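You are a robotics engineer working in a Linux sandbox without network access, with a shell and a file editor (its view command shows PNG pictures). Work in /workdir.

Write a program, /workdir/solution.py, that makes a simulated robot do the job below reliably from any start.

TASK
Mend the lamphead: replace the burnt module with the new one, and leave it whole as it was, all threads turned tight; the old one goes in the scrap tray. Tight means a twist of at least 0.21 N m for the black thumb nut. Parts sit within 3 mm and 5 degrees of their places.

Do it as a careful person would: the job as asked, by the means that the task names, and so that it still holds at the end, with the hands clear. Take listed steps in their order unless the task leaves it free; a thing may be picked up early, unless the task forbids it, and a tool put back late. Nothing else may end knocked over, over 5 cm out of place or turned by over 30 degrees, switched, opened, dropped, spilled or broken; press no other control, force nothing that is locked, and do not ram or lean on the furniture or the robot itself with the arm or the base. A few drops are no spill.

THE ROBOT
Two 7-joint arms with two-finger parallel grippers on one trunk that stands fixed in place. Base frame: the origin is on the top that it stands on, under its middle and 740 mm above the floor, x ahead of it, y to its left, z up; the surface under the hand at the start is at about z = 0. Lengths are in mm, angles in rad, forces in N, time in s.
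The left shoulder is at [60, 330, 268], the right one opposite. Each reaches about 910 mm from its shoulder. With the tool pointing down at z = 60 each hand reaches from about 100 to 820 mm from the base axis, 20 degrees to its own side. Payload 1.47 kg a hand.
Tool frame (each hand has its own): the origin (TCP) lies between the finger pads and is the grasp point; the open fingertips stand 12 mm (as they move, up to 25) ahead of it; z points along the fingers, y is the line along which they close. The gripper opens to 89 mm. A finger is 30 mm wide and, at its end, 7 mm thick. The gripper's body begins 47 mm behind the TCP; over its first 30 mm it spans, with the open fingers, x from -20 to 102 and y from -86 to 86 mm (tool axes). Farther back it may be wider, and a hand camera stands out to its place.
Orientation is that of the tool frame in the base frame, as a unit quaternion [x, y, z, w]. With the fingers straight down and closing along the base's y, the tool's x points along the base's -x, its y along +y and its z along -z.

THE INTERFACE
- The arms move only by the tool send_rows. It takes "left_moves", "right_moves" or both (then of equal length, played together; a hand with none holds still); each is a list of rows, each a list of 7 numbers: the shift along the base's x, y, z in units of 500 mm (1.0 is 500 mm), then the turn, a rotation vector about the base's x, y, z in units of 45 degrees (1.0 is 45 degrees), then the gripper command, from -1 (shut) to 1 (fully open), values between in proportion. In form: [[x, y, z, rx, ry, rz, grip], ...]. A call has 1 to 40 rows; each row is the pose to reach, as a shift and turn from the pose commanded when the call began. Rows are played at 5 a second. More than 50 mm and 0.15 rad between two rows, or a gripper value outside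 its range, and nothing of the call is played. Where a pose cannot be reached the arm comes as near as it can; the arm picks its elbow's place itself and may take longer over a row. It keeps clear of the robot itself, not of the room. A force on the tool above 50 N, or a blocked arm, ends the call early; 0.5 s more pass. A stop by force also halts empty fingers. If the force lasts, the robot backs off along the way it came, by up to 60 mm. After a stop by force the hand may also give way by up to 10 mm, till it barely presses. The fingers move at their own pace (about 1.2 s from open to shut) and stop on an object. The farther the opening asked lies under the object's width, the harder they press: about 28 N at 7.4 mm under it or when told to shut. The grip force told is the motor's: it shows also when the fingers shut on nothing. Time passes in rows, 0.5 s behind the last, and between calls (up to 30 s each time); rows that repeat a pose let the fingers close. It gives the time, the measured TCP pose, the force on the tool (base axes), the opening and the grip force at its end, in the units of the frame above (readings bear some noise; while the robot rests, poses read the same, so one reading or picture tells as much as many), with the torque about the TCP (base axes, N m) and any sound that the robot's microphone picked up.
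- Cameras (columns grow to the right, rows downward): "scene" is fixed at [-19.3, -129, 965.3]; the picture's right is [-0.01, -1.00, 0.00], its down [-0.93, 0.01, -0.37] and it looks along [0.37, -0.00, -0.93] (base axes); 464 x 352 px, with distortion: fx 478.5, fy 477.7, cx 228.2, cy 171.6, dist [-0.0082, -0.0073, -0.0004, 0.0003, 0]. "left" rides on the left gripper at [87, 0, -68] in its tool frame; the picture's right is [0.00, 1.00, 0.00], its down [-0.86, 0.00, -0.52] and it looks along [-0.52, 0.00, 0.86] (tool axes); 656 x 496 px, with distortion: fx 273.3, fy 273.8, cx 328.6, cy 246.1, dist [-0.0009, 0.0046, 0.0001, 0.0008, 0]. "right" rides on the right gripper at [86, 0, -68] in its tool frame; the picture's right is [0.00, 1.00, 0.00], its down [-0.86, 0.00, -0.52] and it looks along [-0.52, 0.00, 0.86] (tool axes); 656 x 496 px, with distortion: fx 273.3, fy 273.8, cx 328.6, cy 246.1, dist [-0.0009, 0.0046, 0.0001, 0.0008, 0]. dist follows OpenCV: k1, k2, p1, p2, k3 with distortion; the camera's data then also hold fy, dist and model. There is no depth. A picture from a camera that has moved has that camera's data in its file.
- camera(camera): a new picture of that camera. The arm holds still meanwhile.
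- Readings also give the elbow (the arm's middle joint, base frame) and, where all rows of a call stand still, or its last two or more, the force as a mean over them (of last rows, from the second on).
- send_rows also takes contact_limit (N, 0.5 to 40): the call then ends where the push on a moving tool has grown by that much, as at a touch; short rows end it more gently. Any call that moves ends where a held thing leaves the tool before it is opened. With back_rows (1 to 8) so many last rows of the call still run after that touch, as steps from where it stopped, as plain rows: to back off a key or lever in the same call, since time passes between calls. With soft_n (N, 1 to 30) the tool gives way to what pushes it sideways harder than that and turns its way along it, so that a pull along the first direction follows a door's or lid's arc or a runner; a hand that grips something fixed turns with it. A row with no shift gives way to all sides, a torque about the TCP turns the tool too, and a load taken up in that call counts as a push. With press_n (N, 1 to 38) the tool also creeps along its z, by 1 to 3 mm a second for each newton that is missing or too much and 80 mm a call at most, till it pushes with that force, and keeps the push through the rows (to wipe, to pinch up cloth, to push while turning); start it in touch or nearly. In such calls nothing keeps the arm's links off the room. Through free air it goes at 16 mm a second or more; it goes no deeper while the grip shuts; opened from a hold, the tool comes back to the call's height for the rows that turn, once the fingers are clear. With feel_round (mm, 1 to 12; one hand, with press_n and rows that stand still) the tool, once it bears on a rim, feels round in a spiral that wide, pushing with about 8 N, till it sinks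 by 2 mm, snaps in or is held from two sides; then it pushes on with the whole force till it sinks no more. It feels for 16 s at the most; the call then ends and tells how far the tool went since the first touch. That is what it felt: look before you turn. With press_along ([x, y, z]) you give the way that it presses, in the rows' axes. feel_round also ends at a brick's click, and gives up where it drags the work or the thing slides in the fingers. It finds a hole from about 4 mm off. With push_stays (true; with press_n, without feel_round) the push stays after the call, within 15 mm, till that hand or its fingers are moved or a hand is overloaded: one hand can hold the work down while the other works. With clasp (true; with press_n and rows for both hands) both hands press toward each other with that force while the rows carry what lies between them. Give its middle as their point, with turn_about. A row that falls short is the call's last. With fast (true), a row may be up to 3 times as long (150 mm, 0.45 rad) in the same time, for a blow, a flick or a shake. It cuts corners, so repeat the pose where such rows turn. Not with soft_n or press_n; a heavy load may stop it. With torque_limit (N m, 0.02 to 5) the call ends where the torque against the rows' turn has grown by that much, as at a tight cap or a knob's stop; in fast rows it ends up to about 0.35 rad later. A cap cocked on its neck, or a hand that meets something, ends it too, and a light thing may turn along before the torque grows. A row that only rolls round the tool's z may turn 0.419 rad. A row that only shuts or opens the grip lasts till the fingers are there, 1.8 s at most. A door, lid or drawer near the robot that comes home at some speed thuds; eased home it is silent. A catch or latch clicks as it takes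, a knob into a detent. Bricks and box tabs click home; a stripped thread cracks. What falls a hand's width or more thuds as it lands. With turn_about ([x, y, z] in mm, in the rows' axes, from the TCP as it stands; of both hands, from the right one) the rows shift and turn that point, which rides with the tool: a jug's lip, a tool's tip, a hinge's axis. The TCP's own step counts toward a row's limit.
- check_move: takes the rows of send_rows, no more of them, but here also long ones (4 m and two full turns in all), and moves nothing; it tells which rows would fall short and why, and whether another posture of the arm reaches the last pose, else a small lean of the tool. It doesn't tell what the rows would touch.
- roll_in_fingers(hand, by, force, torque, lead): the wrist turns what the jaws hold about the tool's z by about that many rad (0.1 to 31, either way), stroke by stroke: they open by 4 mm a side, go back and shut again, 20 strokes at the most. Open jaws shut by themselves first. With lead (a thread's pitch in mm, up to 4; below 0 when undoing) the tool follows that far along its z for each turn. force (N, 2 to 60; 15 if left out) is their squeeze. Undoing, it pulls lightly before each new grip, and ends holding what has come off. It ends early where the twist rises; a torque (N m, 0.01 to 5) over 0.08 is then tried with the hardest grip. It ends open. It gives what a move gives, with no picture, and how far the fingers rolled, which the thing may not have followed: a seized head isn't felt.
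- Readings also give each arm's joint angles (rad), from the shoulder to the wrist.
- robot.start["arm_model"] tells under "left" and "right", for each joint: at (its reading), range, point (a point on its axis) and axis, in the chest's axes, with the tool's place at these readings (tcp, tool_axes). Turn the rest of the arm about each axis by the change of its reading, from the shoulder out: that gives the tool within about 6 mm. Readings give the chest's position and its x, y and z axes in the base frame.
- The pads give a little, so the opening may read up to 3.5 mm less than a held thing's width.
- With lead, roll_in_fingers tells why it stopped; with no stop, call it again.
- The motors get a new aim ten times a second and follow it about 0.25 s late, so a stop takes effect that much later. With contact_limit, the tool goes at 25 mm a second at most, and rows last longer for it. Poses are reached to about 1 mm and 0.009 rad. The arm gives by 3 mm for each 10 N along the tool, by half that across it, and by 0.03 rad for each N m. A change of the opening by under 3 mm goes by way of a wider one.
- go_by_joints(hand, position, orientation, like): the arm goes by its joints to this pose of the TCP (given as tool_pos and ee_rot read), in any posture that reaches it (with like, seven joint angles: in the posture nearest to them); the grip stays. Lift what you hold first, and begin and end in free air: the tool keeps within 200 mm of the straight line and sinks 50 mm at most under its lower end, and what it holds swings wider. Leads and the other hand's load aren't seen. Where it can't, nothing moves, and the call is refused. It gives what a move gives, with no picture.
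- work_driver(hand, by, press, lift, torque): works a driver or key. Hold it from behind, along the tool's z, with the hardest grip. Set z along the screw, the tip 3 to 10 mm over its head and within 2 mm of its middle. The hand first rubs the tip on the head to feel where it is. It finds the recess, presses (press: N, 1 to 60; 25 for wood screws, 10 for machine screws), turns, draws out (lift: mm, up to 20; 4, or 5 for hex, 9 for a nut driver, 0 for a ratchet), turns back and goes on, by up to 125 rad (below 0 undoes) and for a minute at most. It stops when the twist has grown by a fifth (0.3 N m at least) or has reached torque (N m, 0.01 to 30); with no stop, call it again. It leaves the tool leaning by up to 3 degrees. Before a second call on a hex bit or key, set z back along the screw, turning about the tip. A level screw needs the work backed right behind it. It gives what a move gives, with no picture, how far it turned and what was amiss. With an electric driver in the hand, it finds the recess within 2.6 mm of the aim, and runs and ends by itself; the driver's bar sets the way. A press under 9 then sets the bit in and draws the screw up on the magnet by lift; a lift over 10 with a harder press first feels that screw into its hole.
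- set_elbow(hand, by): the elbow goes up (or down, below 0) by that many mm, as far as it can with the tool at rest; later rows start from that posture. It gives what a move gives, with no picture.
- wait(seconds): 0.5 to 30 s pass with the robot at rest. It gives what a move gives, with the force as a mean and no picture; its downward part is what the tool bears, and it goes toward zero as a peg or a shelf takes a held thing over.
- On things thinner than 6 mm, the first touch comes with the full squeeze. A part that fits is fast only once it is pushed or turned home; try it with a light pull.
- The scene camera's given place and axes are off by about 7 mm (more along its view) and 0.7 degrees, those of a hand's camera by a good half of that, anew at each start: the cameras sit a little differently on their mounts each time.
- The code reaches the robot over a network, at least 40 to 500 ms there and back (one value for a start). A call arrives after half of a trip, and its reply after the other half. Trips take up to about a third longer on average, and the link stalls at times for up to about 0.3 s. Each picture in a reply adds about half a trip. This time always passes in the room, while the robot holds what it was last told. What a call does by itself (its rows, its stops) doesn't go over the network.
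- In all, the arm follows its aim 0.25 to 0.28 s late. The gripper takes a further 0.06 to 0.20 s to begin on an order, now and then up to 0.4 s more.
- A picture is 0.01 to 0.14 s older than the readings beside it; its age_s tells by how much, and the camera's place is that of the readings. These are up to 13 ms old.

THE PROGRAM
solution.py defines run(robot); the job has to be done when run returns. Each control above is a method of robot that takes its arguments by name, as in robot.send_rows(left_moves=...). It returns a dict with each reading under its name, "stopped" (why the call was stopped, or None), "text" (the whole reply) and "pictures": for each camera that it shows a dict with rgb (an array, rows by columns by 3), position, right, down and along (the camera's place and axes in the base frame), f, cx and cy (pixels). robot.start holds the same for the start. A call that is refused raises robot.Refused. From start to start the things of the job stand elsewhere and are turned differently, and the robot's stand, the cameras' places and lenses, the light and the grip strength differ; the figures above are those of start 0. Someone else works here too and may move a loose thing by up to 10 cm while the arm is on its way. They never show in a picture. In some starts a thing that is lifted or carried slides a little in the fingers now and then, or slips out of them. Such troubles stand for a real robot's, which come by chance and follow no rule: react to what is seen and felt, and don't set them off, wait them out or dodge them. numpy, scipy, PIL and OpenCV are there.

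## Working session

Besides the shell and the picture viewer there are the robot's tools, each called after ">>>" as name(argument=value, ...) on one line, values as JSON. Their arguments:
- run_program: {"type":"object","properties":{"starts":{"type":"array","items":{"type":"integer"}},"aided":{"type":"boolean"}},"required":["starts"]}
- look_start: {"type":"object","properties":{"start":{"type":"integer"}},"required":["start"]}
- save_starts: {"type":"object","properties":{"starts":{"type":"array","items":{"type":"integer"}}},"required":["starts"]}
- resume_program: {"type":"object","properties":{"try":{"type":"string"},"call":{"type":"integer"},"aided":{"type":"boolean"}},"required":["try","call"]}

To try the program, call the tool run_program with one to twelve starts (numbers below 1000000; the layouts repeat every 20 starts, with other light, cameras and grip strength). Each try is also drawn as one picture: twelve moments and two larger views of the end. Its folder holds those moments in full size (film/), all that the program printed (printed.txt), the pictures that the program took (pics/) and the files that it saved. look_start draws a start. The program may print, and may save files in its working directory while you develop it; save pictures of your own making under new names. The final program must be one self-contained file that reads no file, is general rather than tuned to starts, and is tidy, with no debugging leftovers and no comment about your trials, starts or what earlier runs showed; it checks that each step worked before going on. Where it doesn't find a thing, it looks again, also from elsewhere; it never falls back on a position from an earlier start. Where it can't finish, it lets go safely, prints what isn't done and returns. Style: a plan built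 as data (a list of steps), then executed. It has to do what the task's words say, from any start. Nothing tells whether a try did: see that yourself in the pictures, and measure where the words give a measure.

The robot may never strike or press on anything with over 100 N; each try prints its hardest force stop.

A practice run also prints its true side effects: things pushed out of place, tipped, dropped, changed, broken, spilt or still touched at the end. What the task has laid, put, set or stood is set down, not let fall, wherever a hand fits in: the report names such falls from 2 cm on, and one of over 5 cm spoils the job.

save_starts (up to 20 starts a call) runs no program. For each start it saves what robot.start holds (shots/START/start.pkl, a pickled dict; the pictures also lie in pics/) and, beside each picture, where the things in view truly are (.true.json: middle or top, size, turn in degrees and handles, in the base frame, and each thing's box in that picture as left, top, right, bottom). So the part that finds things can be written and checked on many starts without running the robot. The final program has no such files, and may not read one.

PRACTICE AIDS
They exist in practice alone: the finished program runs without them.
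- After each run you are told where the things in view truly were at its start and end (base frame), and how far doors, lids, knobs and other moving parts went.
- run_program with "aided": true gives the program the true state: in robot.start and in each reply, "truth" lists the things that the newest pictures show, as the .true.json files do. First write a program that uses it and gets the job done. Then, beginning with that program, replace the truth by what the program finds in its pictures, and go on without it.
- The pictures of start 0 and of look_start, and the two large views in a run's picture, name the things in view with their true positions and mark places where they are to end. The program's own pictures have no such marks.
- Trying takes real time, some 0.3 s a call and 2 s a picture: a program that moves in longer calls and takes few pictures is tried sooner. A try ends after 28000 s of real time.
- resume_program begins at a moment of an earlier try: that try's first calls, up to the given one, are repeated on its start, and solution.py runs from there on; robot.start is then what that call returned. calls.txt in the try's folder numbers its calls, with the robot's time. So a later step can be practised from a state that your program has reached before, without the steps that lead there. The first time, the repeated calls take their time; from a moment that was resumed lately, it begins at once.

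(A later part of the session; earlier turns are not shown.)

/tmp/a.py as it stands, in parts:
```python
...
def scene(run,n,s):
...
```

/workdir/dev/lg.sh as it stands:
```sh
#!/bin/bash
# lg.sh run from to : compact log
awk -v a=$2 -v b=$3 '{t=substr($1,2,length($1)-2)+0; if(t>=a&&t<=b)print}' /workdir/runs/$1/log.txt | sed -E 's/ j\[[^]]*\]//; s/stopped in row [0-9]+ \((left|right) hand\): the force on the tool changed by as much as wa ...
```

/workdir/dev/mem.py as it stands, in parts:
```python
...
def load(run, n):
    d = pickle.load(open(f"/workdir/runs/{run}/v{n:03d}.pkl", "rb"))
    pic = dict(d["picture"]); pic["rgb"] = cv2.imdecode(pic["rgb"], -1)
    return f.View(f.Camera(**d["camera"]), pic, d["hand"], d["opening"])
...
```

View /workdir/runs/027_start48/film.png

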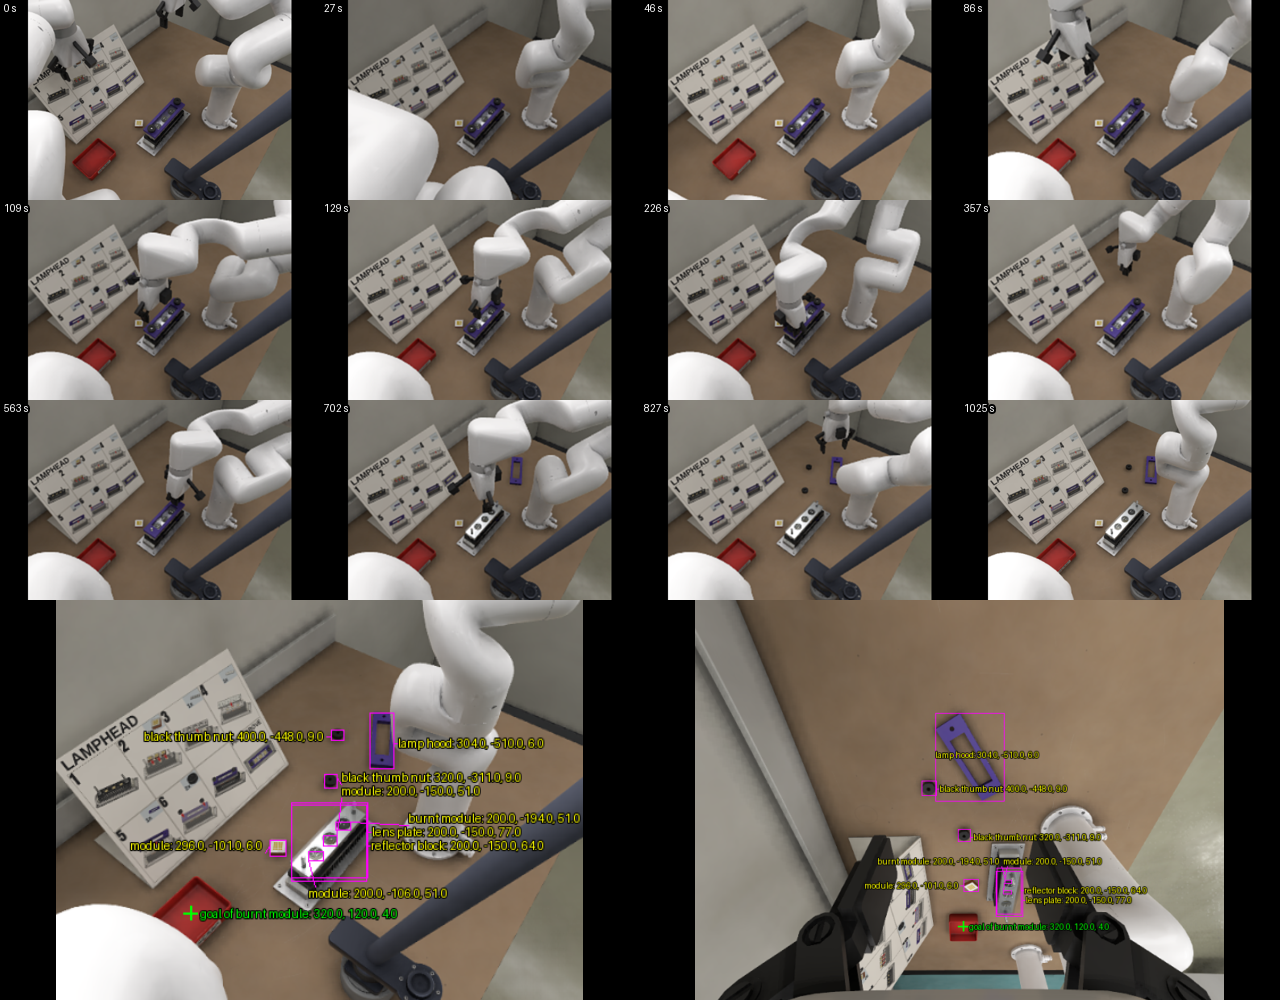

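```bash
cd /workdir; dev/lg.sh 027_start46 885 1215 175 | grep -v -E "^\[[0-9]+\] (search|refine)" | head -150; grep -n "50 N\|above" runs/027_start48/log.txt | cut -c1-300
```

```text
[887] move (422.6,-529.9,69.5 y149.7) -> None  @(423.2,-529.7,68.6 y149.6 l-0.1,-0.3) op51.8 F[0.2, 0.3, 0.2]
[887] look 54 (423.2,-529.7,68.6 y149.6 l-0.1,-0.3)
[889] move (422.6,-529.4,49.5 y149.7) -> None  @(422.3,-528.5,50.4 y149.6 l0.1,0.3) op51.8 F[-0.1, 0.2, -0.9]
[890] move (422.6,-529.2,49.7 y149.7 l0,0.1) -> None  @(422.3,-530.1,49.6 y149.6 l0,0.4) op51.8 F[0.1, -0.8, -0.9]
[892] move (422.6,-529.4,27.5 y149.7) -> None  @(423.1,-529.1,27.4 y149.9 l-0.1,-0.1) op51.8 F[-0.3, -0.1, 0.9]
[894] set_fingers 0 -> None  @(422.9,-529.1,27.5 y150.0 l-0.1,-0.5) op29.4 F[-1, -0.2, 1.6]
[894] look 55 (422.9,-529.1,27.5 y150.0 l-0.1,-0.5)
[894] check_hold . -> True  hold(0.6,0,-27.5 y-0.3 l0.1,0.5)
[896] move (422.9,-529.1,39.5 y150.0 l-0.1,-0.5) -> None  @(422.6,-530.2,39.7 y150.0 l-0.1,-0.5) op29.4 F[-0.2, -0.8, 0]
[900] move (250.1,-119.8,149.5 y-132.1 l-0.1,-0.5) -> TROUBLE  @(373.5,-340.6,64.0 y153.9 l-0.3,-0.4) op0.0 F[-0.8, -0.5, 0.2]
[900] !!!!! screw the first nut on the first nut slipped out of the fingers
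[900]    slip at (373.5,-340.6,64.0 y153.9 l-0.3,-0.4) 0.0 stopped in row 16 (hand): the held thing left the tool; the commanded pose is now the measured one []
[900]    lost first nut (372.8,-340.1,36.5 y153.6 l-0.2,0.1)
[900] ===== free the hands
[902] set_fingers 46 -> None  @(373.9,-341.1,64.1 y153.8 l-0.3,-0.4) op45.8 F[0, -0.5, -0.3]
[904] move (373.9,-341.1,89.1 y153.8 l-0.3,-0.4) -> None  @(373.7,-341.8,88.8 y153.8 l-0.3,-0.4) op45.8 F[0.3, -0.2, 0.1]
[904] ===== screw the first nut on
[910] move (382.1,-316.9,170.0 y68.1) -> None  @(381.9,-316.7,169.3 y68.4 l0.1,0.1) op88.8 F[0.5, 0, -0.6]
[910] look 56 (381.9,-316.7,169.3 y68.4 l0.1,0.1)
[922] move (403.3,-432.2,150.0 y-95.2) -> None  @(403.8,-432,150.5 y-95.5 l0.1,0.3) op88.8 F[0.7, 0.3, -0.5]
[922] look 57 (403.8,-432,150.5 y-95.5 l0.1,0.3)
[929] move (381.9,-399.5,150.0 y161.7) -> None  @(381.5,-399.1,149.7 y161.7 l-0,-0.5) op88.8 F[0.6, 1.1, 0.2]
[929] look 58 (381.5,-399.1,149.7 y161.7 l-0,-0.5)
[935] move (411.9,-383.2,150.0 y75.3) -> None  @(411.9,-383.4,150.4 y75.5 l-0,0.2) op88.8 F[-0.7, 0, -0.5]
[935] look 59 (411.9,-383.4,150.4 y75.5 l-0,0.2)
[935] measure . first nut [view57 view58 view59] (405.6,-407.3,0.0 y153.6) -> True (408.7,-405.2,0.0 y153.6)dark
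[941] move (408.7,-405.2,69.5 y153.6) -> None  @(409.2,-405,69.1 y153.5 l-0.1,-0.1) op52.1 F[-1, 0.1, -0.1]
[941] look 60 (409.2,-405,69.1 y153.5 l-0.1,-0.1)
[948] move (418.2,-382.1,170.0 y67.5) -> None  @(418,-382.2,170.3 y67.6) op88.7 F[-0.8, 1.2, -0.1]
[948] look 61 (418,-382.2,170.3 y67.6)
[959] move (403.3,-431.3,150.0 y-95.1) -> None  @(403,-432.1,149.6 y-95.1 l0.2,0.2) op88.7 F[-0.6, 0.2, 0.6]
[959] look 62 (403,-432.1,149.6 y-95.1 l0.2,0.2)
[966] move (381.7,-398.6,150.0 y161.8) -> None  @(381.4,-397.5,150.6 y161.7 l-0,0.1) op88.7 F[0.3, 0.8, 0.5]
[966] look 63 (381.4,-397.5,150.6 y161.7 l-0,0.1)
[972] move (411.9,-382.2,150.0 y75.1) -> None  @(412.1,-383.1,150.0 y75.0 l0.1,-0.1) op88.7 F[0.2, 0.1, 0.8]
[972] look 64 (412.1,-383.1,150.0 y75.0 l0.1,-0.1)
[972] measure . first nut [view62 view63 view64] (405.5,-406.4,0.0 y153.6) -> True (408.8,-405.4,0.0 y153.6)dark
[978] move (408.8,-405.4,69.5 y153.6) -> None  @(408.6,-404.6,69.3 y153.9 l-0.3,-0.1) op51.9 F[-0.6, 0, 0.3]
[978] look 65 (408.6,-404.6,69.3 y153.9 l-0.3,-0.1)
[980] move (407.5,-405.3,49.5 y153.6) -> None  @(407.4,-406.6,49.8 y153.5 l0.2,0.1) op51.9 F[0.5, 0.2, 0.1]
[981] move (407.5,-405.5,49.6 y153.6) -> None  @(407.2,-405.2,49.6 y153.5 l0.1,-0.1) op51.9 F[1, 1.1, -0.3]
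[983] move (407.5,-405.3,27.5 y153.6) -> None  @(407.9,-405,26.7 y153.5 l0.1,-0.1) op51.9 F[-0.5, -0.1, 0.4]
[985] set_fingers 0 -> None  @(407.8,-404.8,26.5 y153.9 l-0.1,-0.0) op30.4 F[-0.1, -0.1, 0.4]
[985] look 66 (407.8,-404.8,26.5 y153.9 l-0.1,-0.0)
[985] check_hold . -> False  hold(0,0,-26.5 y-0.3 l0.1,0.0)
[986] move (407.8,-404.8,38.5 y153.9 l-0.1,-0.0) -> None  @(407.8,-404.9,39.0 y153.9 l-0.2,-0.1) op30.4 F[0.4, -0.1, -0.4]
[994] move (250,-120,148.5 y-132.1 l-0.1,-0.0) -> None  @(250.7,-120.5,148.3 y-132.2 l-0.2,0.2) op30.4 F[0, -0.1, -0.5]
[994] look 67 (250.7,-120.5,148.3 y-132.2 l-0.2,0.2)
[994] check_hold . -> False  hold(0,0,-26.5 y-0.3 l0.1,0.0)
[994] !!!!! screw the first nut on the first nut has slid in the fingers
[994] ===== free the hands
[996] move (250.7,-120.5,168.3 y-132.2 l-0.2,0.2) -> None  @(249.6,-120.3,169.1 y-132.4 l-0.1,0.2) op30.4 F[0.4, 0.4, -0.7]
[1006] move (420,-529.4,62.5 y150.3 l-0.1,-0.0) -> None  @(420.7,-528.1,61.5 y150.2) op30.4 F[-0.7, 0.6, -0.3]
[1009] move (420,-529.4,23.5 y150.3 l-0.1,-0.0) -> TOUCH  @(419.8,-529.8,26.5 y150.2) op30.4 F[-0.5, 0.5, 0.1]
[1011] set_fingers 44 -> None  @(419.8,-529.8,26.5 y150.2) op44.3 F[-0.6, -0.3, -0.1]
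[1012] move (419.8,-529.8,78.5 y150.2) -> None  @(419.6,-529.3,78.9 y150.2 l-0,0.1) op44.3 F[0, 0.2, 0]
[1012] look 68 (419.6,-529.3,78.9 y150.2 l-0,0.1)
[1018] move (430.6,-507.3,170.0 y64.2) -> None  @(431,-507.4,169.6 y64.5 l-0.2,-0.0) op88.6 F[-0.7, -0.6, -0.2]
[1018] look 69 (431,-507.4,169.6 y64.5 l-0.2,-0.0)
[1030] move (409.3,-552.2,150.0 y-111.6) -> None  @(408.8,-552,150.2 y-112.2 l0.1,-0.2) op88.6 F[0.1, -0.1, 0.6]
[1030] look 70 (408.8,-552,150.2 y-112.2 l0.1,-0.2)
[1036] move (398,-514.7,150.0 y145.2) -> None  @(398.8,-515.2,149.6 y145.4 l0.1,0.0) op88.6 F[-0.3, -0.4, 0]
[1036] look 71 (398.8,-515.2,149.6 y145.4 l0.1,0.0)
[1042] move (431.4,-507.5,150.0 y59.1) -> None  @(430.7,-507.6,150.1 y59.3 l-0.1,0.3) op88.6 F[0.2, 0.4, 0.3]
[1042] look 72 (430.7,-507.6,150.1 y59.3 l-0.1,0.3)
[1042] measure . first nut [view70 view71 view72] (418.5,-529,0.0 y150.0) -> True (417.3,-524.7,12.8 y150.0)dark
[1042] ===== screw the first nut on
[1049] move (417.3,-524.7,82.3 y150.0) -> None  @(417.4,-524.4,82.9 y149.9 l-0.1,-0.4) op52.0 F[0.1, 0.1, -0.3]
[1051] move (417.3,-524.7,62.3 y150.0) -> None  @(417.5,-525,62.1 y149.7 l-0.1,0.1) op52.0 F[-0.6, 0.3, 0]
[1053] move (417.3,-524.7,40.3 y150.0) -> None  @(417.1,-524.8,39.7 y149.8 l0.5,0.0) op52.0 F[-0.3, -0.6, 0.6]
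[1055] set_fingers 0 -> None  @(417.9,-527.1,47.1 y149.5 l0.5,0.0) op15.0 F[-5.2, 0.7, 21.8]
[1058] set_fingers 46 -> None  @(419,-530.4,50.9 y149.4 l0.7,0.2) op46.0 F[0.2, -0.3, -0.2]
[1058] !!!!! screw the first nut on the fingers shut to 15 mm, not on the first nut
[1058] ===== free the hands
[1060] move (419,-530.4,75.9 y149.4 l0.7,0.2) -> TROUBLE  @(417.1,-525,65.3 y149.9 l0.2,0.3) op46.0 F[0.6, 0.1, 0.7] g: 46.0|right_grip_force: 0.1|right_joint angles: [0.768, 
[1060] !!!!! free the hands the hand fell short of its goal
[1060] ===== free the hands
[1062] move (417.1,-525,90.3 y149.9 l0.2,0.3) -> None  @(417.4,-524.9,90.3 y149.9 l0.2,0.3) op46.0 F[-0.3, 1.1, -0.2]
[1062] ===== screw the first nut on
[1068] move (428.3,-502.3,170.0 y63.9) -> None  @(427.9,-502.6,169.1 y64.3 l0,-0.2) op88.9 F[-0.4, -0.6, -0.7]
[1068] look 73 (427.9,-502.6,169.1 y64.3 l0,-0.2)
[1079] move (404.5,-557,150.0 y-112.5) -> None  @(404.5,-556.1,151.0 y-112.6 l0.1,-0.1) op88.9 F[-1.2, -0.6, -0.9]
[1079] look 74 (404.5,-556.1,151.0 y-112.6 l0.1,-0.1)
[1086] move (393.8,-519.4,150.0 y144.3) -> None  @(393.7,-519.7,149.2 y144.5 l0,0.3) op88.9 F[-0.1, 0.4, 0]
[1086] look 75 (393.7,-519.7,149.2 y144.5 l0,0.3)
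[1092] move (427.3,-512.7,150.0 y58.2) -> None  @(428.2,-513,149.8 y58.3) op88.9 F[-0.6, 0.2, 0.5]
[1092] look 76 (428.2,-513,149.8 y58.3)
[1092] measure . first nut [view74 view75 view76] (414.1,-534,0.0 y150.0) -> True (413.7,-534,0.0 y150.0)dark
[1099] move (407.7,-530.5,69.5 y150.0) -> None  @(407.2,-530.1,69.8 y149.7 l-0.3,-0.2) op52.0 F[0.3, 0, 1.1]
[1099] look 77 (407.2,-530.1,69.8 y149.7 l-0.3,-0.2)
[1101] move (407.8,-530.8,49.5 y150.0) -> None  @(407.9,-530.9,49.4 y149.7 l0.2,-0.3) op52.0 F[-0.7, 0.1, 0.3]
[1103] move (407.8,-530.8,27.5 y150.0) -> None  @(407.7,-530.9,27.7 y150.2 l-0.2,0.2) op52.0 F[-0.2, 0.5, -1]
[1104] set_fingers 0 -> None  @(407.8,-531,27.9 y150.2 l-0.2,0.2) op29.6 F[-0.8, 0.1, 0.5]
[1104] look 78 (407.8,-531,27.9 y150.2 l-0.2,0.2)
[1104] check_hold . -> True  hold(-6.3,-0,-27.9 y-0.3 l0.2,-0.2)
[1106] move (407.8,-531,39.9 y150.2 l-0.2,0.2) -> None  @(406.8,-530.3,40.0 y150.2 l-0.2,0.2) op29.6 F[0.5, -0.3, -0.9]
[1108] move (414.4,-526.2,63.9 y150.3 l-0.2,0.2) -> None  @(414.8,-526.3,63.7 y150.1 l-0.2,0.2) op29.6 F[0, -0.2, -0.6]
[1111] move (414.4,-526.2,23.9 y150.3 l-0.2,0.2) -> TOUCH  @(414.9,-526.6,27.8 y150.2 l-0.2,0.2) op29.6 F[-0.3, -0.1, 0.1]
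[1113] set_fingers 44 -> None  @(414.9,-526.6,27.7 y150.2 l-0.2,0.2) op43.6 F[0.5, 0.1, 0.6]
[1114] move (414.9,-526.6,79.7 y150.2 l-0.2,0.2) -> None  @(414.2,-526.3,79.0 y150.1 l-0.2,0.2) op43.6 F[1, -0.5, -0.1]
[1114] look 79 (414.2,-526.3,79.0 y150.1 l-0.2,0.2)
[1116] move (415.4,-526.7,70.0 y150.0 l0,14.3) -> None  @(416.1,-527.3,70.0 y149.9 l0.2,14.3) op51.9 F[-0.4, 0, -0.4]
[1116] look 80 (416.1,-527.3,70.0 y149.9 l0.2,14.3)
[1118] move (415.5,-527.1,50.0 y150.0 l-0,14.3) -> None  @(415.5,-526.7,50.1 y149.9 l-0.3,14.4) op51.9 F[0.1, -0.2, 0.9]
[1120] move (415.5,-527.1,28.0 y150.0 l0,14.3) -> None  @(416.1,-526.9,28.6 y150.3 l0.1,14.3) op51.9 F[0.1, 0.3, 0.4]
[1122] set_fingers 0 -> None  @(416,-526.8,28.5 y150.3 l0.1,14.3) op29.9 F[-0.5, -0.6, 0.3]
[1122] look 81 (416,-526.8,28.5 y150.3 l0.1,14.3)
[1122] check_hold . -> True  hold(1.4,-0,-29.1 y-0.4 l-0,-14.3)
[1123] move (416,-526.8,40.5 y150.3 l0.1,14.3) -> None  @(415.4,-527,40.7 y150.3 l0.1,14.3) op29.9 F[0.7, 0.1, 0.5]
[1125] move (415,-526.3,64.5 y150.4 l0.1,14.3) -> None  @(415.2,-526.4,64.1 y150.3 l0.1,14.3) op29.9 F[1.1, -0.1, -0.4]
[1128] move (415,-526.3,24.5 y150.4 l0.1,14.3) -> TOUCH  @(416,-526.5,28.5 y150.3 l0.1,14.3) op29.9 F[-0.5, -0.1, 0.2]
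[1130] set_fingers 44 -> None  @(416,-526.5,28.5 y150.3 l0.1,14.3) op44.2 F[-0.1, -0.9, 0.6]
[1131] move (416,-526.5,80.5 y150.3 l0.1,14.3) -> None  @(415.9,-526.1,79.8 y150.3 l0.1,14.3) op44.2 F[-0.3, -0.4, -0.2]
[1131] look 82 (415.9,-526.1,79.8 y150.3 l0.1,14.3)
[1133] move (415.6,-526.5,70.0 y150.0 l-0,14.3) -> None  @(416.5,-527.2,70.2 y149.9 l0.2,14.3) op52.3 F[-0.4, 0.1, -0.2]
[1133] look 83 (416.5,-527.2,70.2 y149.9 l0.2,14.3)
[1135] move (415.6,-526.9,50.0 y150.0 l0,14.3) -> None  @(414.4,-526.9,50.9 y150.2 l-0.2,14.3) op52.3 F[-0.4, -0.6, 0.4]
[1136] move (415.3,-526.9,50.2 y150.0 l-0,14.3) -> None  @(416,-526.5,49.8 y149.9 l0.2,14.2) op52.3 F[0.1, 0.5, 0.5]
[1138] move (415.6,-526.9,28.0 y150.0 l0,14.3) -> None  @(415.2,-526.4,27.6 y149.9 l-0.3,14.3) op52.3 F[0.3, 0.4, 0.1]
[1140] set_fingers 0 -> None  @(414.8,-527.2,27.9 y149.9 l-0.2,14.4) op29.8 F[-0.3, -0.8, 2.1]
[1140] look 84 (414.8,-527.2,27.9 y149.9 l-0.2,14.4)
[1140] check_hold . -> True  hold(0.6,-0,-28.6 y0.1 l0.2,-14.4)
[1141] move (414.8,-527.2,39.9 y149.9 l-0.2,14.4) -> None  @(414.6,-526.7,38.7 y149.7 l-0.3,14.3) op29.8 F[-0.5, -0.1, -1]
[1143] move (414.3,-526.1,64.0 y149.9 l-0.2,14.4) -> None  @(415.1,-526.8,65.2 y150.3 l-0.1,14.5) op29.8 F[0.3, 0.4, -0.6]
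[1147] move (414.3,-526.1,23.9 y149.9 l-0.2,14.4) -> TOUCH  @(413.5,-526.8,28.1 y149.7 l-0.1,14.5) op29.8 F[-0.1, -0.9, 2.4]
[1148] set_fingers 44 -> None  @(414.2,-525.9,28.0 y149.9 l-0.1,14.5) op43.6 F[-0.8, 1, 0.2]
[1150] move (414.2,-525.9,80.0 y149.9 l-0.1,14.5) -> None  @(414.3,-524.4,80.9 y149.7 l0.1,14.5) op43.6 F[-0.5, 0.1, -1.2]
[1150] look 85 (414.3,-524.4,80.9 y149.7 l0.1,14.5)
[1152] move (414.5,-526.3,70.0 y149.8 l-0,14.3) -> None  @(414.5,-526.9,70.5 y149.7 l0.1,14.5) op51.6 F[0, -0.1, -0.7]
[1152] look 86 (414.5,-526.9,70.5 y149.7 l0.1,14.5)
[1153] move (414.3,-526.6,50.0 y149.8 l0,14.3) -> None  @(413.7,-526.9,49.3 y150.1 l-0.4,14.0) op51.6 F[-0.1, 0.3, -0.4]
[1155] move (414.3,-526.6,28.0 y149.8 l0,14.3) -> None  @(414.6,-527.3,27.9 y149.9 l-0.1,14.2) op51.6 F[0.2, -0.3, -0.8]
[1157] set_fingers 0 -> None  @(414.6,-527.5,28.2 y149.9 l-0,14.2) op29.9 F[0.4, -0.7, 0.6]
[1157] look 87 (414.6,-527.5,28.2 y149.9 l-0,14.2)
[1157] check_hold . -> True  hold(2,-0,-28.6 y-0.0 l0,-14.2)
[1159] move (414.6,-527.5,40.2 y149.9 l-0,14.2) -> None  @(414.5,-526.6,39.4 y149.9 l-0.1,14.2) op29.9 F[0, 0, -0.5]
[1160] move (415.6,-526.8,64.2 y150.0 l-0,14.2) -> None  @(416,-527.9,64.3 y149.9 l-0,14.2) op29.9 F[0, 0.7, -0.4]
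[1164] move (415.6,-526.8,24.2 y150.0 l-0,14.2) -> TOUCH  @(415.6,-525.9,27.9 y149.9 l-0,14.2) op29.9 F[0, 0, 1.5]
[1166] set_fingers 44 -> None  @(415.6,-525.9,27.9 y149.9 l-0,14.2) op43.8 F[0.3, 0.4, -0.9]
[1167] move (415.6,-525.9,79.9 y149.9 l-0,14.2) -> None  @(415,-526,79.9 y149.7 l-0,14.2) op43.8 F[0.5, 0.2, 0.1]
[1167] look 88 (415,-526,79.9 y149.7 l-0,14.2)
[1169] move (414.6,-525.5,70.0 y149.8 l0,14.3) -> None  @(415.5,-525.7,70.4 y149.7 l0.1,14.2) op51.7 F[0.5, 0.3, -0.2]
[1169] look 89 (415.5,-525.7,70.4 y149.7 l0.1,14.2)
[1171] move (414.6,-525.9,50.0 y149.8 l0,14.3) -> None  @(414.1,-526,49.8 y150.1 l-0.2,14.5) op51.7 F[-0.6, 0.4, -1]
[1173] move (414.6,-525.9,28.0 y149.8 l0,14.3) -> None  @(415.3,-525.5,28.1 y149.7 l0.1,14.4) op51.7 F[-0.5, 0, 0.1]
[1175] set_fingers 0 -> None  @(415.2,-525.4,28.1 y149.7 l0.1,14.4) op29.7 F[-0.6, 0.5, 0.9]
[1175] look 90 (415.2,-525.4,28.1 y149.7 l0.1,14.4)
[1175] check_hold . -> True  hold(2,0,-28.5 y0.1 l-0.2,-14.4)
[1176] move (415.2,-525.4,40.1 y149.7 l0.1,14.4) -> None  @(414.7,-525.5,39.7 y149.7 l0,14.4) op29.7 F[0.2, -0.1, 0.2]
[1178] move (415.6,-526.6,64.1 y149.9 l0.1,14.4) -> None  @(415.8,-526.4,64.0 y149.7 l0,14.4) op29.7 F[0.5, 0.2, -0.7]
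70:[362] move right (400.0,-449.3,23.5 y180.0 l-0.0,0.0) -> stopped in row 14 (right hand): the force on the tool passed its limit at 50 N (the readings are from after the stop); the commanded pose is now the measured one  @(400.4,-448.3,25.1 y179.8 l0.1,-0.1) op29.2 F[-0.3, -0.4, 0.2] j[0.7, 0.2, -
```

View /workdir/runs/027_start46/film.png

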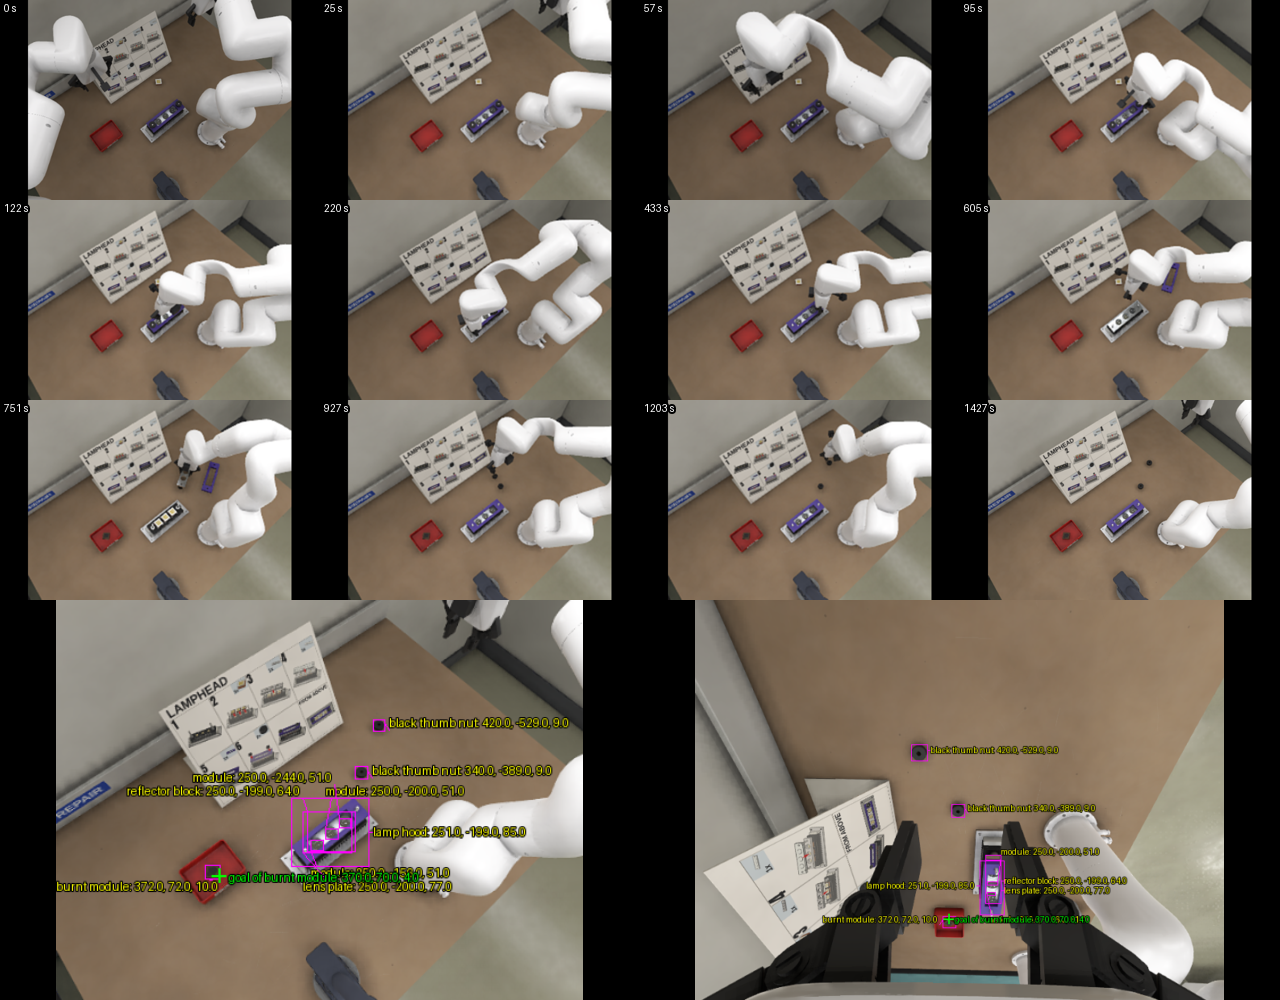

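```bash
cd /workdir; dev/lg.sh 027_start48 335 366 200; cat dev/vt.py | head -40; python3 - <<'EOF'
import pickle, cv2, numpy as np
ims=[]
for n in (54,55,60,66,68,72,77,78):
    d=pickle.load(open(f"/workdir/runs/027_start46/v{n:03d}.pkl","rb"))
    im=cv2.imdecode(d["picture"]["rgb"],-1)[...,::-1]
    cy={55:275,66:275,78:275,72:160}.get(n,205)
    c=im[cy-75:cy+75,328-100:328+100]
    c=cv2.resize(np.clip(c.astype(float)**0.7*255**0.3*1.3,0,255).astype(np.uint8),None,fx=1.9,fy=1.9,interpolation=cv2.INTER_CUBIC)
    cv2.putText(c,str(n),(5,20),0,0.7,(0,255,255),2); ims.append(c)
cv2.imwrite("dev/m.png",np.vstack([np.hstack(ims[:4]),np.hstack(ims[4:])]))
EOF
```

```text
[337] roll -31 -> [9.43 it has come off its thread and is still held]  @(199.5,-69.8,127.4 y82.7 l-0.9,0.3) op29.5 F[0.4, 0.4, 0.1]
[339] move (199.5,-69.8,143.4 y82.7 l-0.9,0.3) -> None  @(199.9,-70,143.4 y82.7 l-0.9,0.3) op29.5 F[0.2, 0.4, -0.4]
[351] move (199.9,-70,147.4 y-118.3) -> None  @(199.2,-70,146.8 y-118.2 l-0.1,0.1) op29.2 F[0, -0.1, -0.3]
[352] raise_elbow -> None  @(199.2,-69.9,146.9 y-118.2 l-0.1,0.1) op29.2 F[-0.6, 0.1, -0.1]
[359] move (400,-449.3,61.4 y180.0) -> None  @(400.2,-449.8,61.3 y-179.7 l0.1,-0.1) op29.2 F[-0.7, 0.2, 0.2]
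[362] move (400,-449.3,23.5 y180.0) -> stopped in row 14 (right hand): the force on the tool passed its limit at 50 N (the readings are from after the stop); the commanded pose is now the measured one
[364] set_fingers 44 -> None  @(400.4,-448.3,25.1 y179.8 l0,-0.1) op44.1 F[0.2, 0.8, 0.3]
[365] move (400.4,-448.3,77.1 y179.8 l0,-0.1) -> None  @(399.7,-449.1,77.0 y179.8 l0.1,-0.1) op44.1 F[0.1, -0.1, -0.8]
[365] look 20 (399.7,-449.1,77.0 y179.8 l0.1,-0.1)
[365] search [view20] dark (400.3,-448.4,0.0 y179.8) 60 . -> [(399.1,-447.6,0.0 y179.8) 0.91] 
[365] refine [view20] dark (399.1,-447.6,0.0 y179.8) . 10 False -> [(399.8,-448.4,-0.0 y179.8) 1.00] 
[365] ===== unscrew the second nut
import sys,pickle,time
exec(open('/workdir/src/a_geometry.py').read()+open('/workdir/src/b_vision.py').read())
def handpose(r,n):
    p=frame(*r[n+'_tool_pos']);p[:3,:3]=Rotation.from_quat(r[n+'_ee_rot']).as_matrix()*[-1,1,-1];return p
def cams(s):
    d=pickle.load(open(f'/workdir/shots/{s}/start.pkl','rb'))
    return {n:Camera(inv(handpose(d,n))@camera_pose(d['pictures'][n])) for n in ('left','right')}
def mk(o,C):
    if isinstance(o,str): o=pickle.load(open(o,'rb'))
    n=list(o['pictures'])[0];v=View(C[n],o['pictures'][n],camera_pose(o['pictures'][n])@inv(C[n].seat),o.get('reading',{n+'_opening':89})[n+'_opening']);v.o=o;v.n=n;return v
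def survey(s,run='013'):
    C=cams(s);V=[mk(o,C) for o in pickle.load(open(f'/workdir/runs/{run}_start{s}/survey.pkl','rb')) if o['cam']!='scene']
    for n in C: C[n].learn_table([v for v in V if v.n==n])
    return C,V
def tr(views,name,low=None):
    T=[t for v in views for t in v.o['truth'] if t['name']==name and (low is None or (t['centre'][2]<20)==low)]
    return [frame(*t['centre'][:2],t['foot_top_z'][0],np.radians(t['yaw'])) for t in T]
def err(p,t,sym=PI):
    g=gap(t,p);return f"{g[0]:.2f} {g[1]:.2f} {g[2]:.2f} yaw {np.degrees(wrap(yaw_of(p)-yaw_of(t),sym or 1e-9)):.2f}"
def draw(v,shape=None,pose=None,mask=True):
    im=v.rgb.astype(np.uint8)[:,:,::-1].copy()
    if mask: im[cv2.morphologyEx(v.clear,cv2.MORPH_GRADIENT,np.ones((2,2)))>0]=(0,255,255)
    if shape is not None:
        P,f,a,c=edges(v,shape,pose,3)
        for q in v.project(carry(pose,shape.outline()[0])): cv2.circle(im,tuple(int(k) for k in q.round()),0,(0,0,255))
        for q in f: cv2.circle(im,tuple(int(k) for k in q.round()),1,(0,255,0))
    return im
def mont(ims,cols,sc=1,out='/workdir/dev/m.png'):
    ims=[cv2.resize(i,None,fx=sc,fy=sc,interpolation=cv2.INTER_AREA) for i in ims]
    while len(ims)%cols: ims.append(ims[0]*0)
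    cv2.imwrite(out,np.vstack([np.hstack(ims[i:i+cols]) for i in range(0,len(ims),cols)]))
def lv(run,n):
    d=pickle.load(open(f'/workdir/runs/{run}/v{n:03d}.pkl','rb'))
    p=dict(d['picture']);p['rgb']=cv2.imdecode(p['rgb'],1)
    c=Camera(**d['camera']);v=View(c,p,d['hand'] if 'hand' in d else camera_pose(p)@inv(c.seat),d['opening']);v.d=d;v.n=n;return v
def crop(im,v,point,half=90,sc=3):
    c=v.project(np.array(point,float)).round().astype(int)
    im=cv2.copyMakeBorder(im,half,half,half,half,cv2.BORDER_CONSTANT)
    return cv2.resize(im[c[1]:c[1]+2*half,c[0]:c[0]+2*half],None,fx=sc,fy=sc,interpolation=cv2.INTER_CUBIC)
def grey(v,name): return cv2.cvtColor((np.clip(v.measure(name)*0.7+0.2,0,1)*255).astype(np.uint8),cv2.COLOR_GRAY2BGR)
```

View /workdir/dev/m.png

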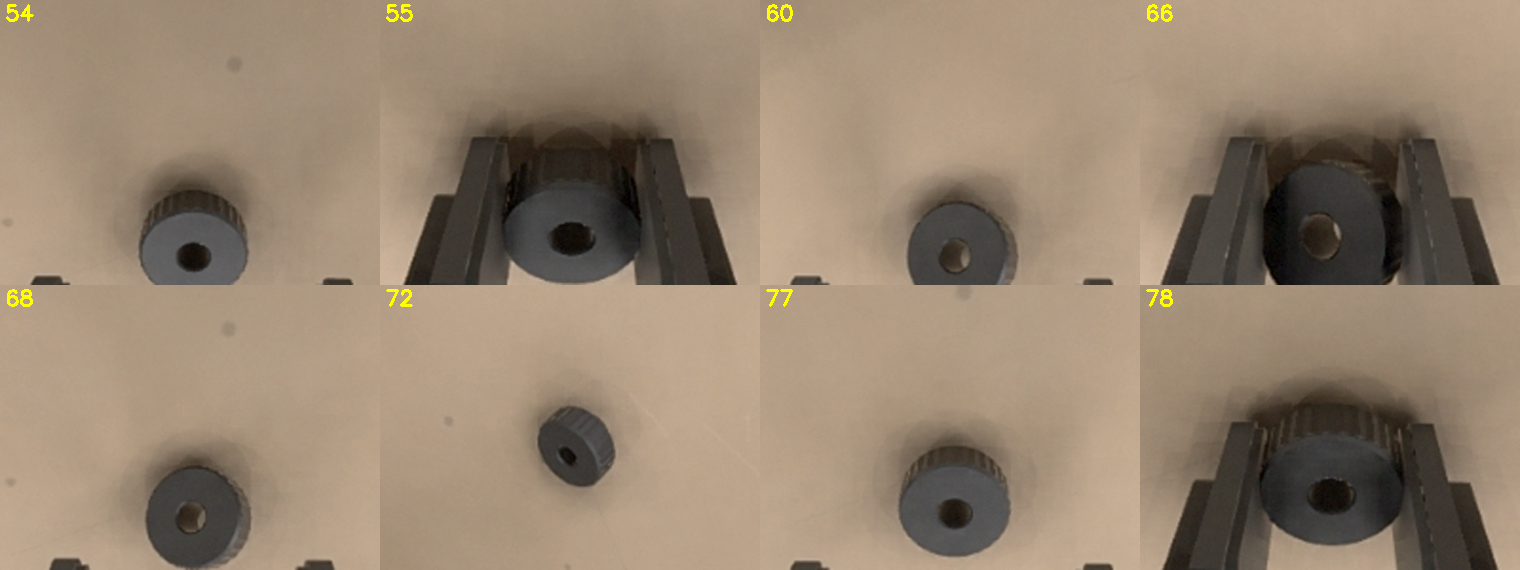

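```bash
cd /workdir; cat dev/x_drop.py; cat dev/x_turn.py | head -40; cat dev/t10.py; grep -h -B1 "slip at" runs/02[1-7]*/log.txt | grep -v "^--" | cut -c1-130 | paste - - | sed -E 's/stopped in.*//' | cut -c1-200; python3 - <<'EOF'
import json,glob
for f in sorted(glob.glob('/workdir/shots/0/pics/*scene.true.json'))[:1]:
    d=json.load(open(f))
    for t in (d if isinstance(d,list) else d['things']):
        if 'nut' in t['name']: print(t)
EOF
```

```text
_go = Arm.go
_COUNT = {}
_DROPS = {("first nut", 2), ("second nut", 1), ("burnt module", 1), ("new module", 1)}
def _drop_go(self, *waypoints, **manner):
    if self.load and len(waypoints) > 4 and apart(waypoints[0], waypoints[-1]) > 40:
        k = _COUNT[self.load.name] = _COUNT.get(self.load.name, 0) + 1
        if (self.load.name, k) in _DROPS:
            rng = np.random.default_rng(int(abs(self.pose[0, 3]) * 1000))
            n = int(rng.uniform(0.15, 1.0) * len(waypoints))
            _go(self, *waypoints[:n + 1], **manner)
            print(f"[{_STATE['t']:.0f}] DROP", self.load.name, _p(self.pose @ self.hold))
            self.set_fingers(self.opening + 8); self.set_fingers(0); self.check_load()
    _go(self, *waypoints, **manner)
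Arm.go = _drop_go

def _topple(j):
    t = j.things["new module"]
    j.find(t, j.main)
    if t.shape is MODULE:
        t.shape = FACE_DOWN
        j.turn_over(t)
        j.find(t, j.main)
    print("after first", t.shape.tone, _p(t.pose))
    if t.shape is ON_EDGE:
        t.pose = t.pose @ frame(yaw=PI)
        j.turn_over(t)
    print("after second", t.shape.tone, _p(t.pose))
def _right(j):
    t = j.things["new module"]
    j.fetch(t, j.main)
    print("held", t.shape.tone, _p(j.main.hold))
    j.lay_aside(j.main, j.main)
PLAN[3:] = [("topple", _topple), ("right", _right)]
ATTEMPTS = 3
import pickle,sys,time,json,glob
exec(open('/workdir/final.py').read())
B=pickle.load(open('/workdir/dev/bare.pkl','rb'))
class R:
    class Refused(Exception): pass
    def __init__(s,start): s.start=start
class FA(Arm):
    def can_follow(s,p): return True
    def go(s,*w,**k):
        s.p=w[-1]; s.path+= [x for x in w] if s.load else []
        if s.load: s.load.pose=s.p@s.hold
    pose=property(lambda s:s.p)
    opening=56
    elbow_sags=False
    def read(s,k): return np.r_[np.zeros(6),-s.side*s.winding(s.p)]
def setup(s):
    bare,lf,sc=B[s]
    st=pickle.load(open(f'/workdir/shots/{s}/start.pkl','rb'))
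    T=json.load(open(glob.glob(f'/workdir/shots/{s}/pics/*scene.true.json')[0]));T=T if isinstance(T,list) else T['things']
    j=Job(R(st));b=j.bench
    for a in j.arms: a.__class__=FA;a.p=a.parking;a.path=[]
    g=lambda n,f=lambda t:True:[frame(*t['centre'][:2],0,np.radians(t['yaw'])) for t in T if n in t['name'] and f(t)][0]
    b.set_lamp(frame(*g('hood')[:2,3],0,-PI/2));j.things['scrap tray'].pose=g('tray');j.things['new module'].pose=g('module',lambda t:t['centre'][2]<20)
    back = GROUND[bare.mean(1) > 0.2, 0, 0].max(initial=600)
    b.fixtures=[(frame(back+500),WALL),(lf,LEAFLET)];b.bare=bare|(b.heights(GROUND,30)>0)
    j.main,j.helper=sorted(j.arms,key=lambda a:apart(a.shoulder,b.lamp)+0.1*apart(a.shoulder,j.things['new module'].pose))
    return j,b,j.main
if __name__=='__main__':
  ims=[]
  for s in B:
    j,b,a=setup(s)
    paths=[];t0=time.time();j.choose_rest()
    for n in ('first nut','second nut','hood','lens plate','reflector'):
        t=j.things[n];sh=t.shape
        h=a.handy([t.pose@frame(z=sh.grip-UNDERCUT*sh.is_plate,yaw=k) for k in sh.turns()])[0]
        a.p=h;a.take_up(t);a.go(raised(h,112-t.pose[2,3]));a.path=[]
        if sh is NUT:
            hands = a.handy([b.rest_for(t) @ frame(yaw=turn) @ inv(a.hold) for turn in NUT.turns()])
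            hands = [hand for hand in hands if b.is_clear(hand, NUT.width + 24, [t])][:4]
        else: hands=b.spots(a,a)
        sp=j.reach(a,hands,'x',20)@a.hold
        paths.append([p@a.hold for p in a.path]);t.pose=sp;t.place='table';a.load=None
    H=b.heights(GROUND,0);im=np.full(H.shape+(3,),230,np.uint8);im[~b.bare|(off_robot(GROUND)<0)]=80;im[H>0]=(160,120,60);im[H>28]=(60,60,160)
    im=cv2.resize(im,None,fx=2,fy=2,interpolation=0)
    for P in paths:
        for p in P: cv2.circle(im,(int((p[1,3]+800)/2.5),int(p[0,3]/2.5)),1,(0,160,0) if p[2,3]<45 else (0,0,0) if p[2,3]<130 else (255,0,255),-1)
    im=np.ascontiguousarray(im[:270,30:560][::-1,::-1]);cv2.putText(im,f"{s} {a.name} {time.time()-t0:.0f}s",(3,20),0,0.6,(0,160,0),2)
    ims.append(cv2.copyMakeBorder(im,1,1,1,1,0,value=(0,255,255)))
  cv2.imwrite('/workdir/dev/m.png',np.vstack([np.hstack(ims[i:i+3]) for i in range(0,12,3)]))
[536] !!!!! unscrew the second nut the second nut slipped out of the fingers	[536]    slip at (359.1,-249.8,136.5 y-164.8 l0.1,-0.2) 0.0 None []
[570] !!!!! unscrew the second nut the second nut slipped out of the fingers	[570]    slip at (218.2,-157.4,150.0 y-133.5 l0.0,0.1) 0.1 None []
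[575] !!!!! unscrew the second nut the second nut slipped out of the fingers	[575]    slip at (251.5,-164.7,149.5 y-144.8 l0.1,-0.0) 0.0 None []
[565] !!!!! unscrew the second nut the second nut slipped out of the fingers	[565]    slip at (311.8,79.2,136.6 y122.8 l0.1,0.1) 0.0 None []
[729] !!!!! put the burnt module in the scrap tray the burnt module slipped out of the fingers	[729]    slip at (308.9,53.8,119.2 y90.4 l0.2,-0.0) 0.0 None []
[562] !!!!! unscrew the second nut the second nut slipped out of the fingers	[562]    slip at (199.6,20.4,89.9 y123.5 l0.1,0.1) 0.2 None []
[703] !!!!! put the burnt module in the scrap tray the burnt module slipped out of the fingers	[703]    slip at (345.3,7.7,104.3 y96.3 l0.2,-0.0) 0.0 None []
[589] !!!!! unscrew the second nut the second nut slipped out of the fingers	[589]    slip at (200.8,-490.3,66.8 y149.7 l0.0,-0.1) 0.0 None []
[765] !!!!! put the burnt module in the scrap tray the burnt module slipped out of the fingers	[765]    slip at (333.6,-29.0,82.9 y-99.2 l-0.1,-0.2) 0.0 None []
[862] !!!!! set the new module in the new module slipped out of the fingers	[862]    slip at (301.5,-323.8,65.0 y-118.5 l0.1,0.2) 0.1 None []
[1227] !!!!! screw the first nut on the first nut slipped out of the fingers	[1227]    slip at (307.1,-335.9,60.7 y-175.4 l0.1,-0.0) 0.0 None []
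[579] !!!!! unscrew the second nut the second nut slipped out of the fingers	[579]    slip at (280.3,-177.1,120.4 y-135.3 l0.2,-0.1) 0.0 None []
[591] !!!!! unscrew the second nut the second nut slipped out of the fingers	[591]    slip at (246.5,-208.8,138.2 y-160.9 l0.1,0.1) 0.1 None []
[859] !!!!! put the hood back the hood slipped out of the fingers	[859]    slip at (291.4,259.3,125.7 y-89.7 l0.5,-0.0) 0.0 
[900] !!!!! screw the first nut on the first nut slipped out of the fingers	[900]    slip at (373.5,-340.6,64.0 y153.9 l-0.3,-0.4) 0.0 
[641] !!!!! take the lens plate off the lens plate slipped out of the fingers	[641]    slip at (200.0,-149.6,125.6 y-89.8 l0.4,-0.1) 0.2 
{'name': 'black thumb nut', 'centre': [300.0, -120.0, 99.0], 'size': [30.0, 30.0, 18.0], 'yaw': -90.0, 'tilt': 0, 'foot_top_z': [90.0, 108.0], 'box': [216, 183, 232, 200]}
{'name': 'black thumb nut', 'centre': [300.0, -280.0, 99.0], 'size': [30.0, 30.0, 18.0], 'yaw': -90.0, 'tilt': 0, 'foot_top_z': [90.0, 108.0], 'box': [298, 183, 315, 199]}
```

```bash
cd /workdir; for f in runs/0[12]*/log.txt; do grep -o -h -E "(black thumb nut|lens plate|reflector block|lamp hood|burnt module|module)\[[-0-9., ]+\]y[-0-9.]+t([4-9]|[1-9][0-9]+)\b" $f | sed -E 's/\.0//g' | awk '!s[$0]++' | head -6 | sed "s|^|$(basename $(dirname $f)) |"; done | awk '{k=$1 $2 $3; if(c[k]++<2)print}' | head -70; grep -H -E "measure \. (lens plate|reflector).*True" runs/0*/log.txt | sed -E 's/runs.//; s/.log.txt//' | cut -c1-190 | head -40
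```

```text
016_start16 lamp hood[171, 103, 10]y-108t9
016_start2 lamp hood[332, 248, 16]y-43t7
016_start2 lens plate[358, 221, 32]y-65t173
016_start2 lamp hood[337, 251, 16]y-38t7
016_start2 lens plate[355, 221, 32]y-61t172
016_start2 lamp hood[335, 252, 16]y-38t7
016_start2 black thumb nut[388, 205, 10]y106t6
016_start4 lens plate[349, -372, 7]y-157t180
016_start4 lens plate[349, -371, 7]y-157t180
016_start4 lens plate[320, -520, 43]y150t180
016_start4 lens plate[320, -520, 7]y150t180
016_start4 lens plate[300, -200, 122]y-90t180
016_start4 lens plate[300, -199, 72]y-90t180
017_start1 lens plate[399, -471, 39]y90t4
017_start16 lamp hood[367, 5, 6]y-76t180
017_start16 lamp hood[365, 5, 6]y-77t180
017_start16 lamp hood[403, -101, 44]y-60t177
017_start16 lamp hood[399, -98, 6]y-61t180
017_start16 lamp hood[400, -97, 6]y-61t180
017_start16 lamp hood[251, 1, 127]y-90t180
017_start4 module[163, -205, 16]y167t90
019_start1 module[421, -600, 16]y30t90
019_start1 module[441, -602, 16]y120t90
019_start3 module[239, -140, 16]y30t90
019_start3 module[240, -141, 6]y30t180
019_start3 module[240, -141, 16]y30t90
019_start9 module[301, -1, 16]y-120t90
019_start9 module[300, 62, 6]y-30t180
019_start9 module[301, 60, 16]y-91t90
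020_start19 module[307, -288, 54]y173t9
020_start7 burnt module[252, -53, 11]y-90t23
021_start0 black thumb nut[-4272, 729, -725]y-175t90
021_start0 black thumb nut[-4664, 696, -725]y-175t90
021_start1 black thumb nut[-311, -1542, -731]y-135t180
021_start12 black thumb nut[-1018, -265, -725]y14t90
021_start2 burnt module[321, 99, 16]y39t90
021_start3 black thumb nut[231, 51, 9]y-9t180
021_start3 burnt module[340, 8, 24]y-85t90
021_start5 black thumb nut[226, -446, 9]y109t180
021_start5 black thumb nut[225, -448, 9]y108t180
021_start7 black thumb nut[212, -1157, -725]y89t90
021_start9 black thumb nut[-774, -223, -725]y-2t90
018_start10:[892] measure . lens plate [view45 view46 view47] (429.7,-343.1,35.0 y-101.1 l0.0,0.0) -> True (421.8,-344.8,9.4 y-102.7 l1.0,0.4)glass
018_start18:[845] measure . lens plate [view45 view46 view47] (207.5,-506.2,0.0 y-90.3 l0.0,0.0) -> True (207.5,-507.2,0.0 y-89.6 l0.0,0.0)glass
027_start48:[887] measure . lens plate [view45 view46 view47] (280.8,-439.5,65.0 y-64.5 l0.0,0.0) -> True (280.5,-514.0,9.4 y-60.9 l0.5,-5.0)glass
027_start48:[1014] measure . lens plate [view57 view58 view59] (425.1,-287.4,95.0 y-86.8 l0.0,0.0) -> True (213.9,-182.1,1.3 y-89.1 l-10.9,-1.0)glass
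```

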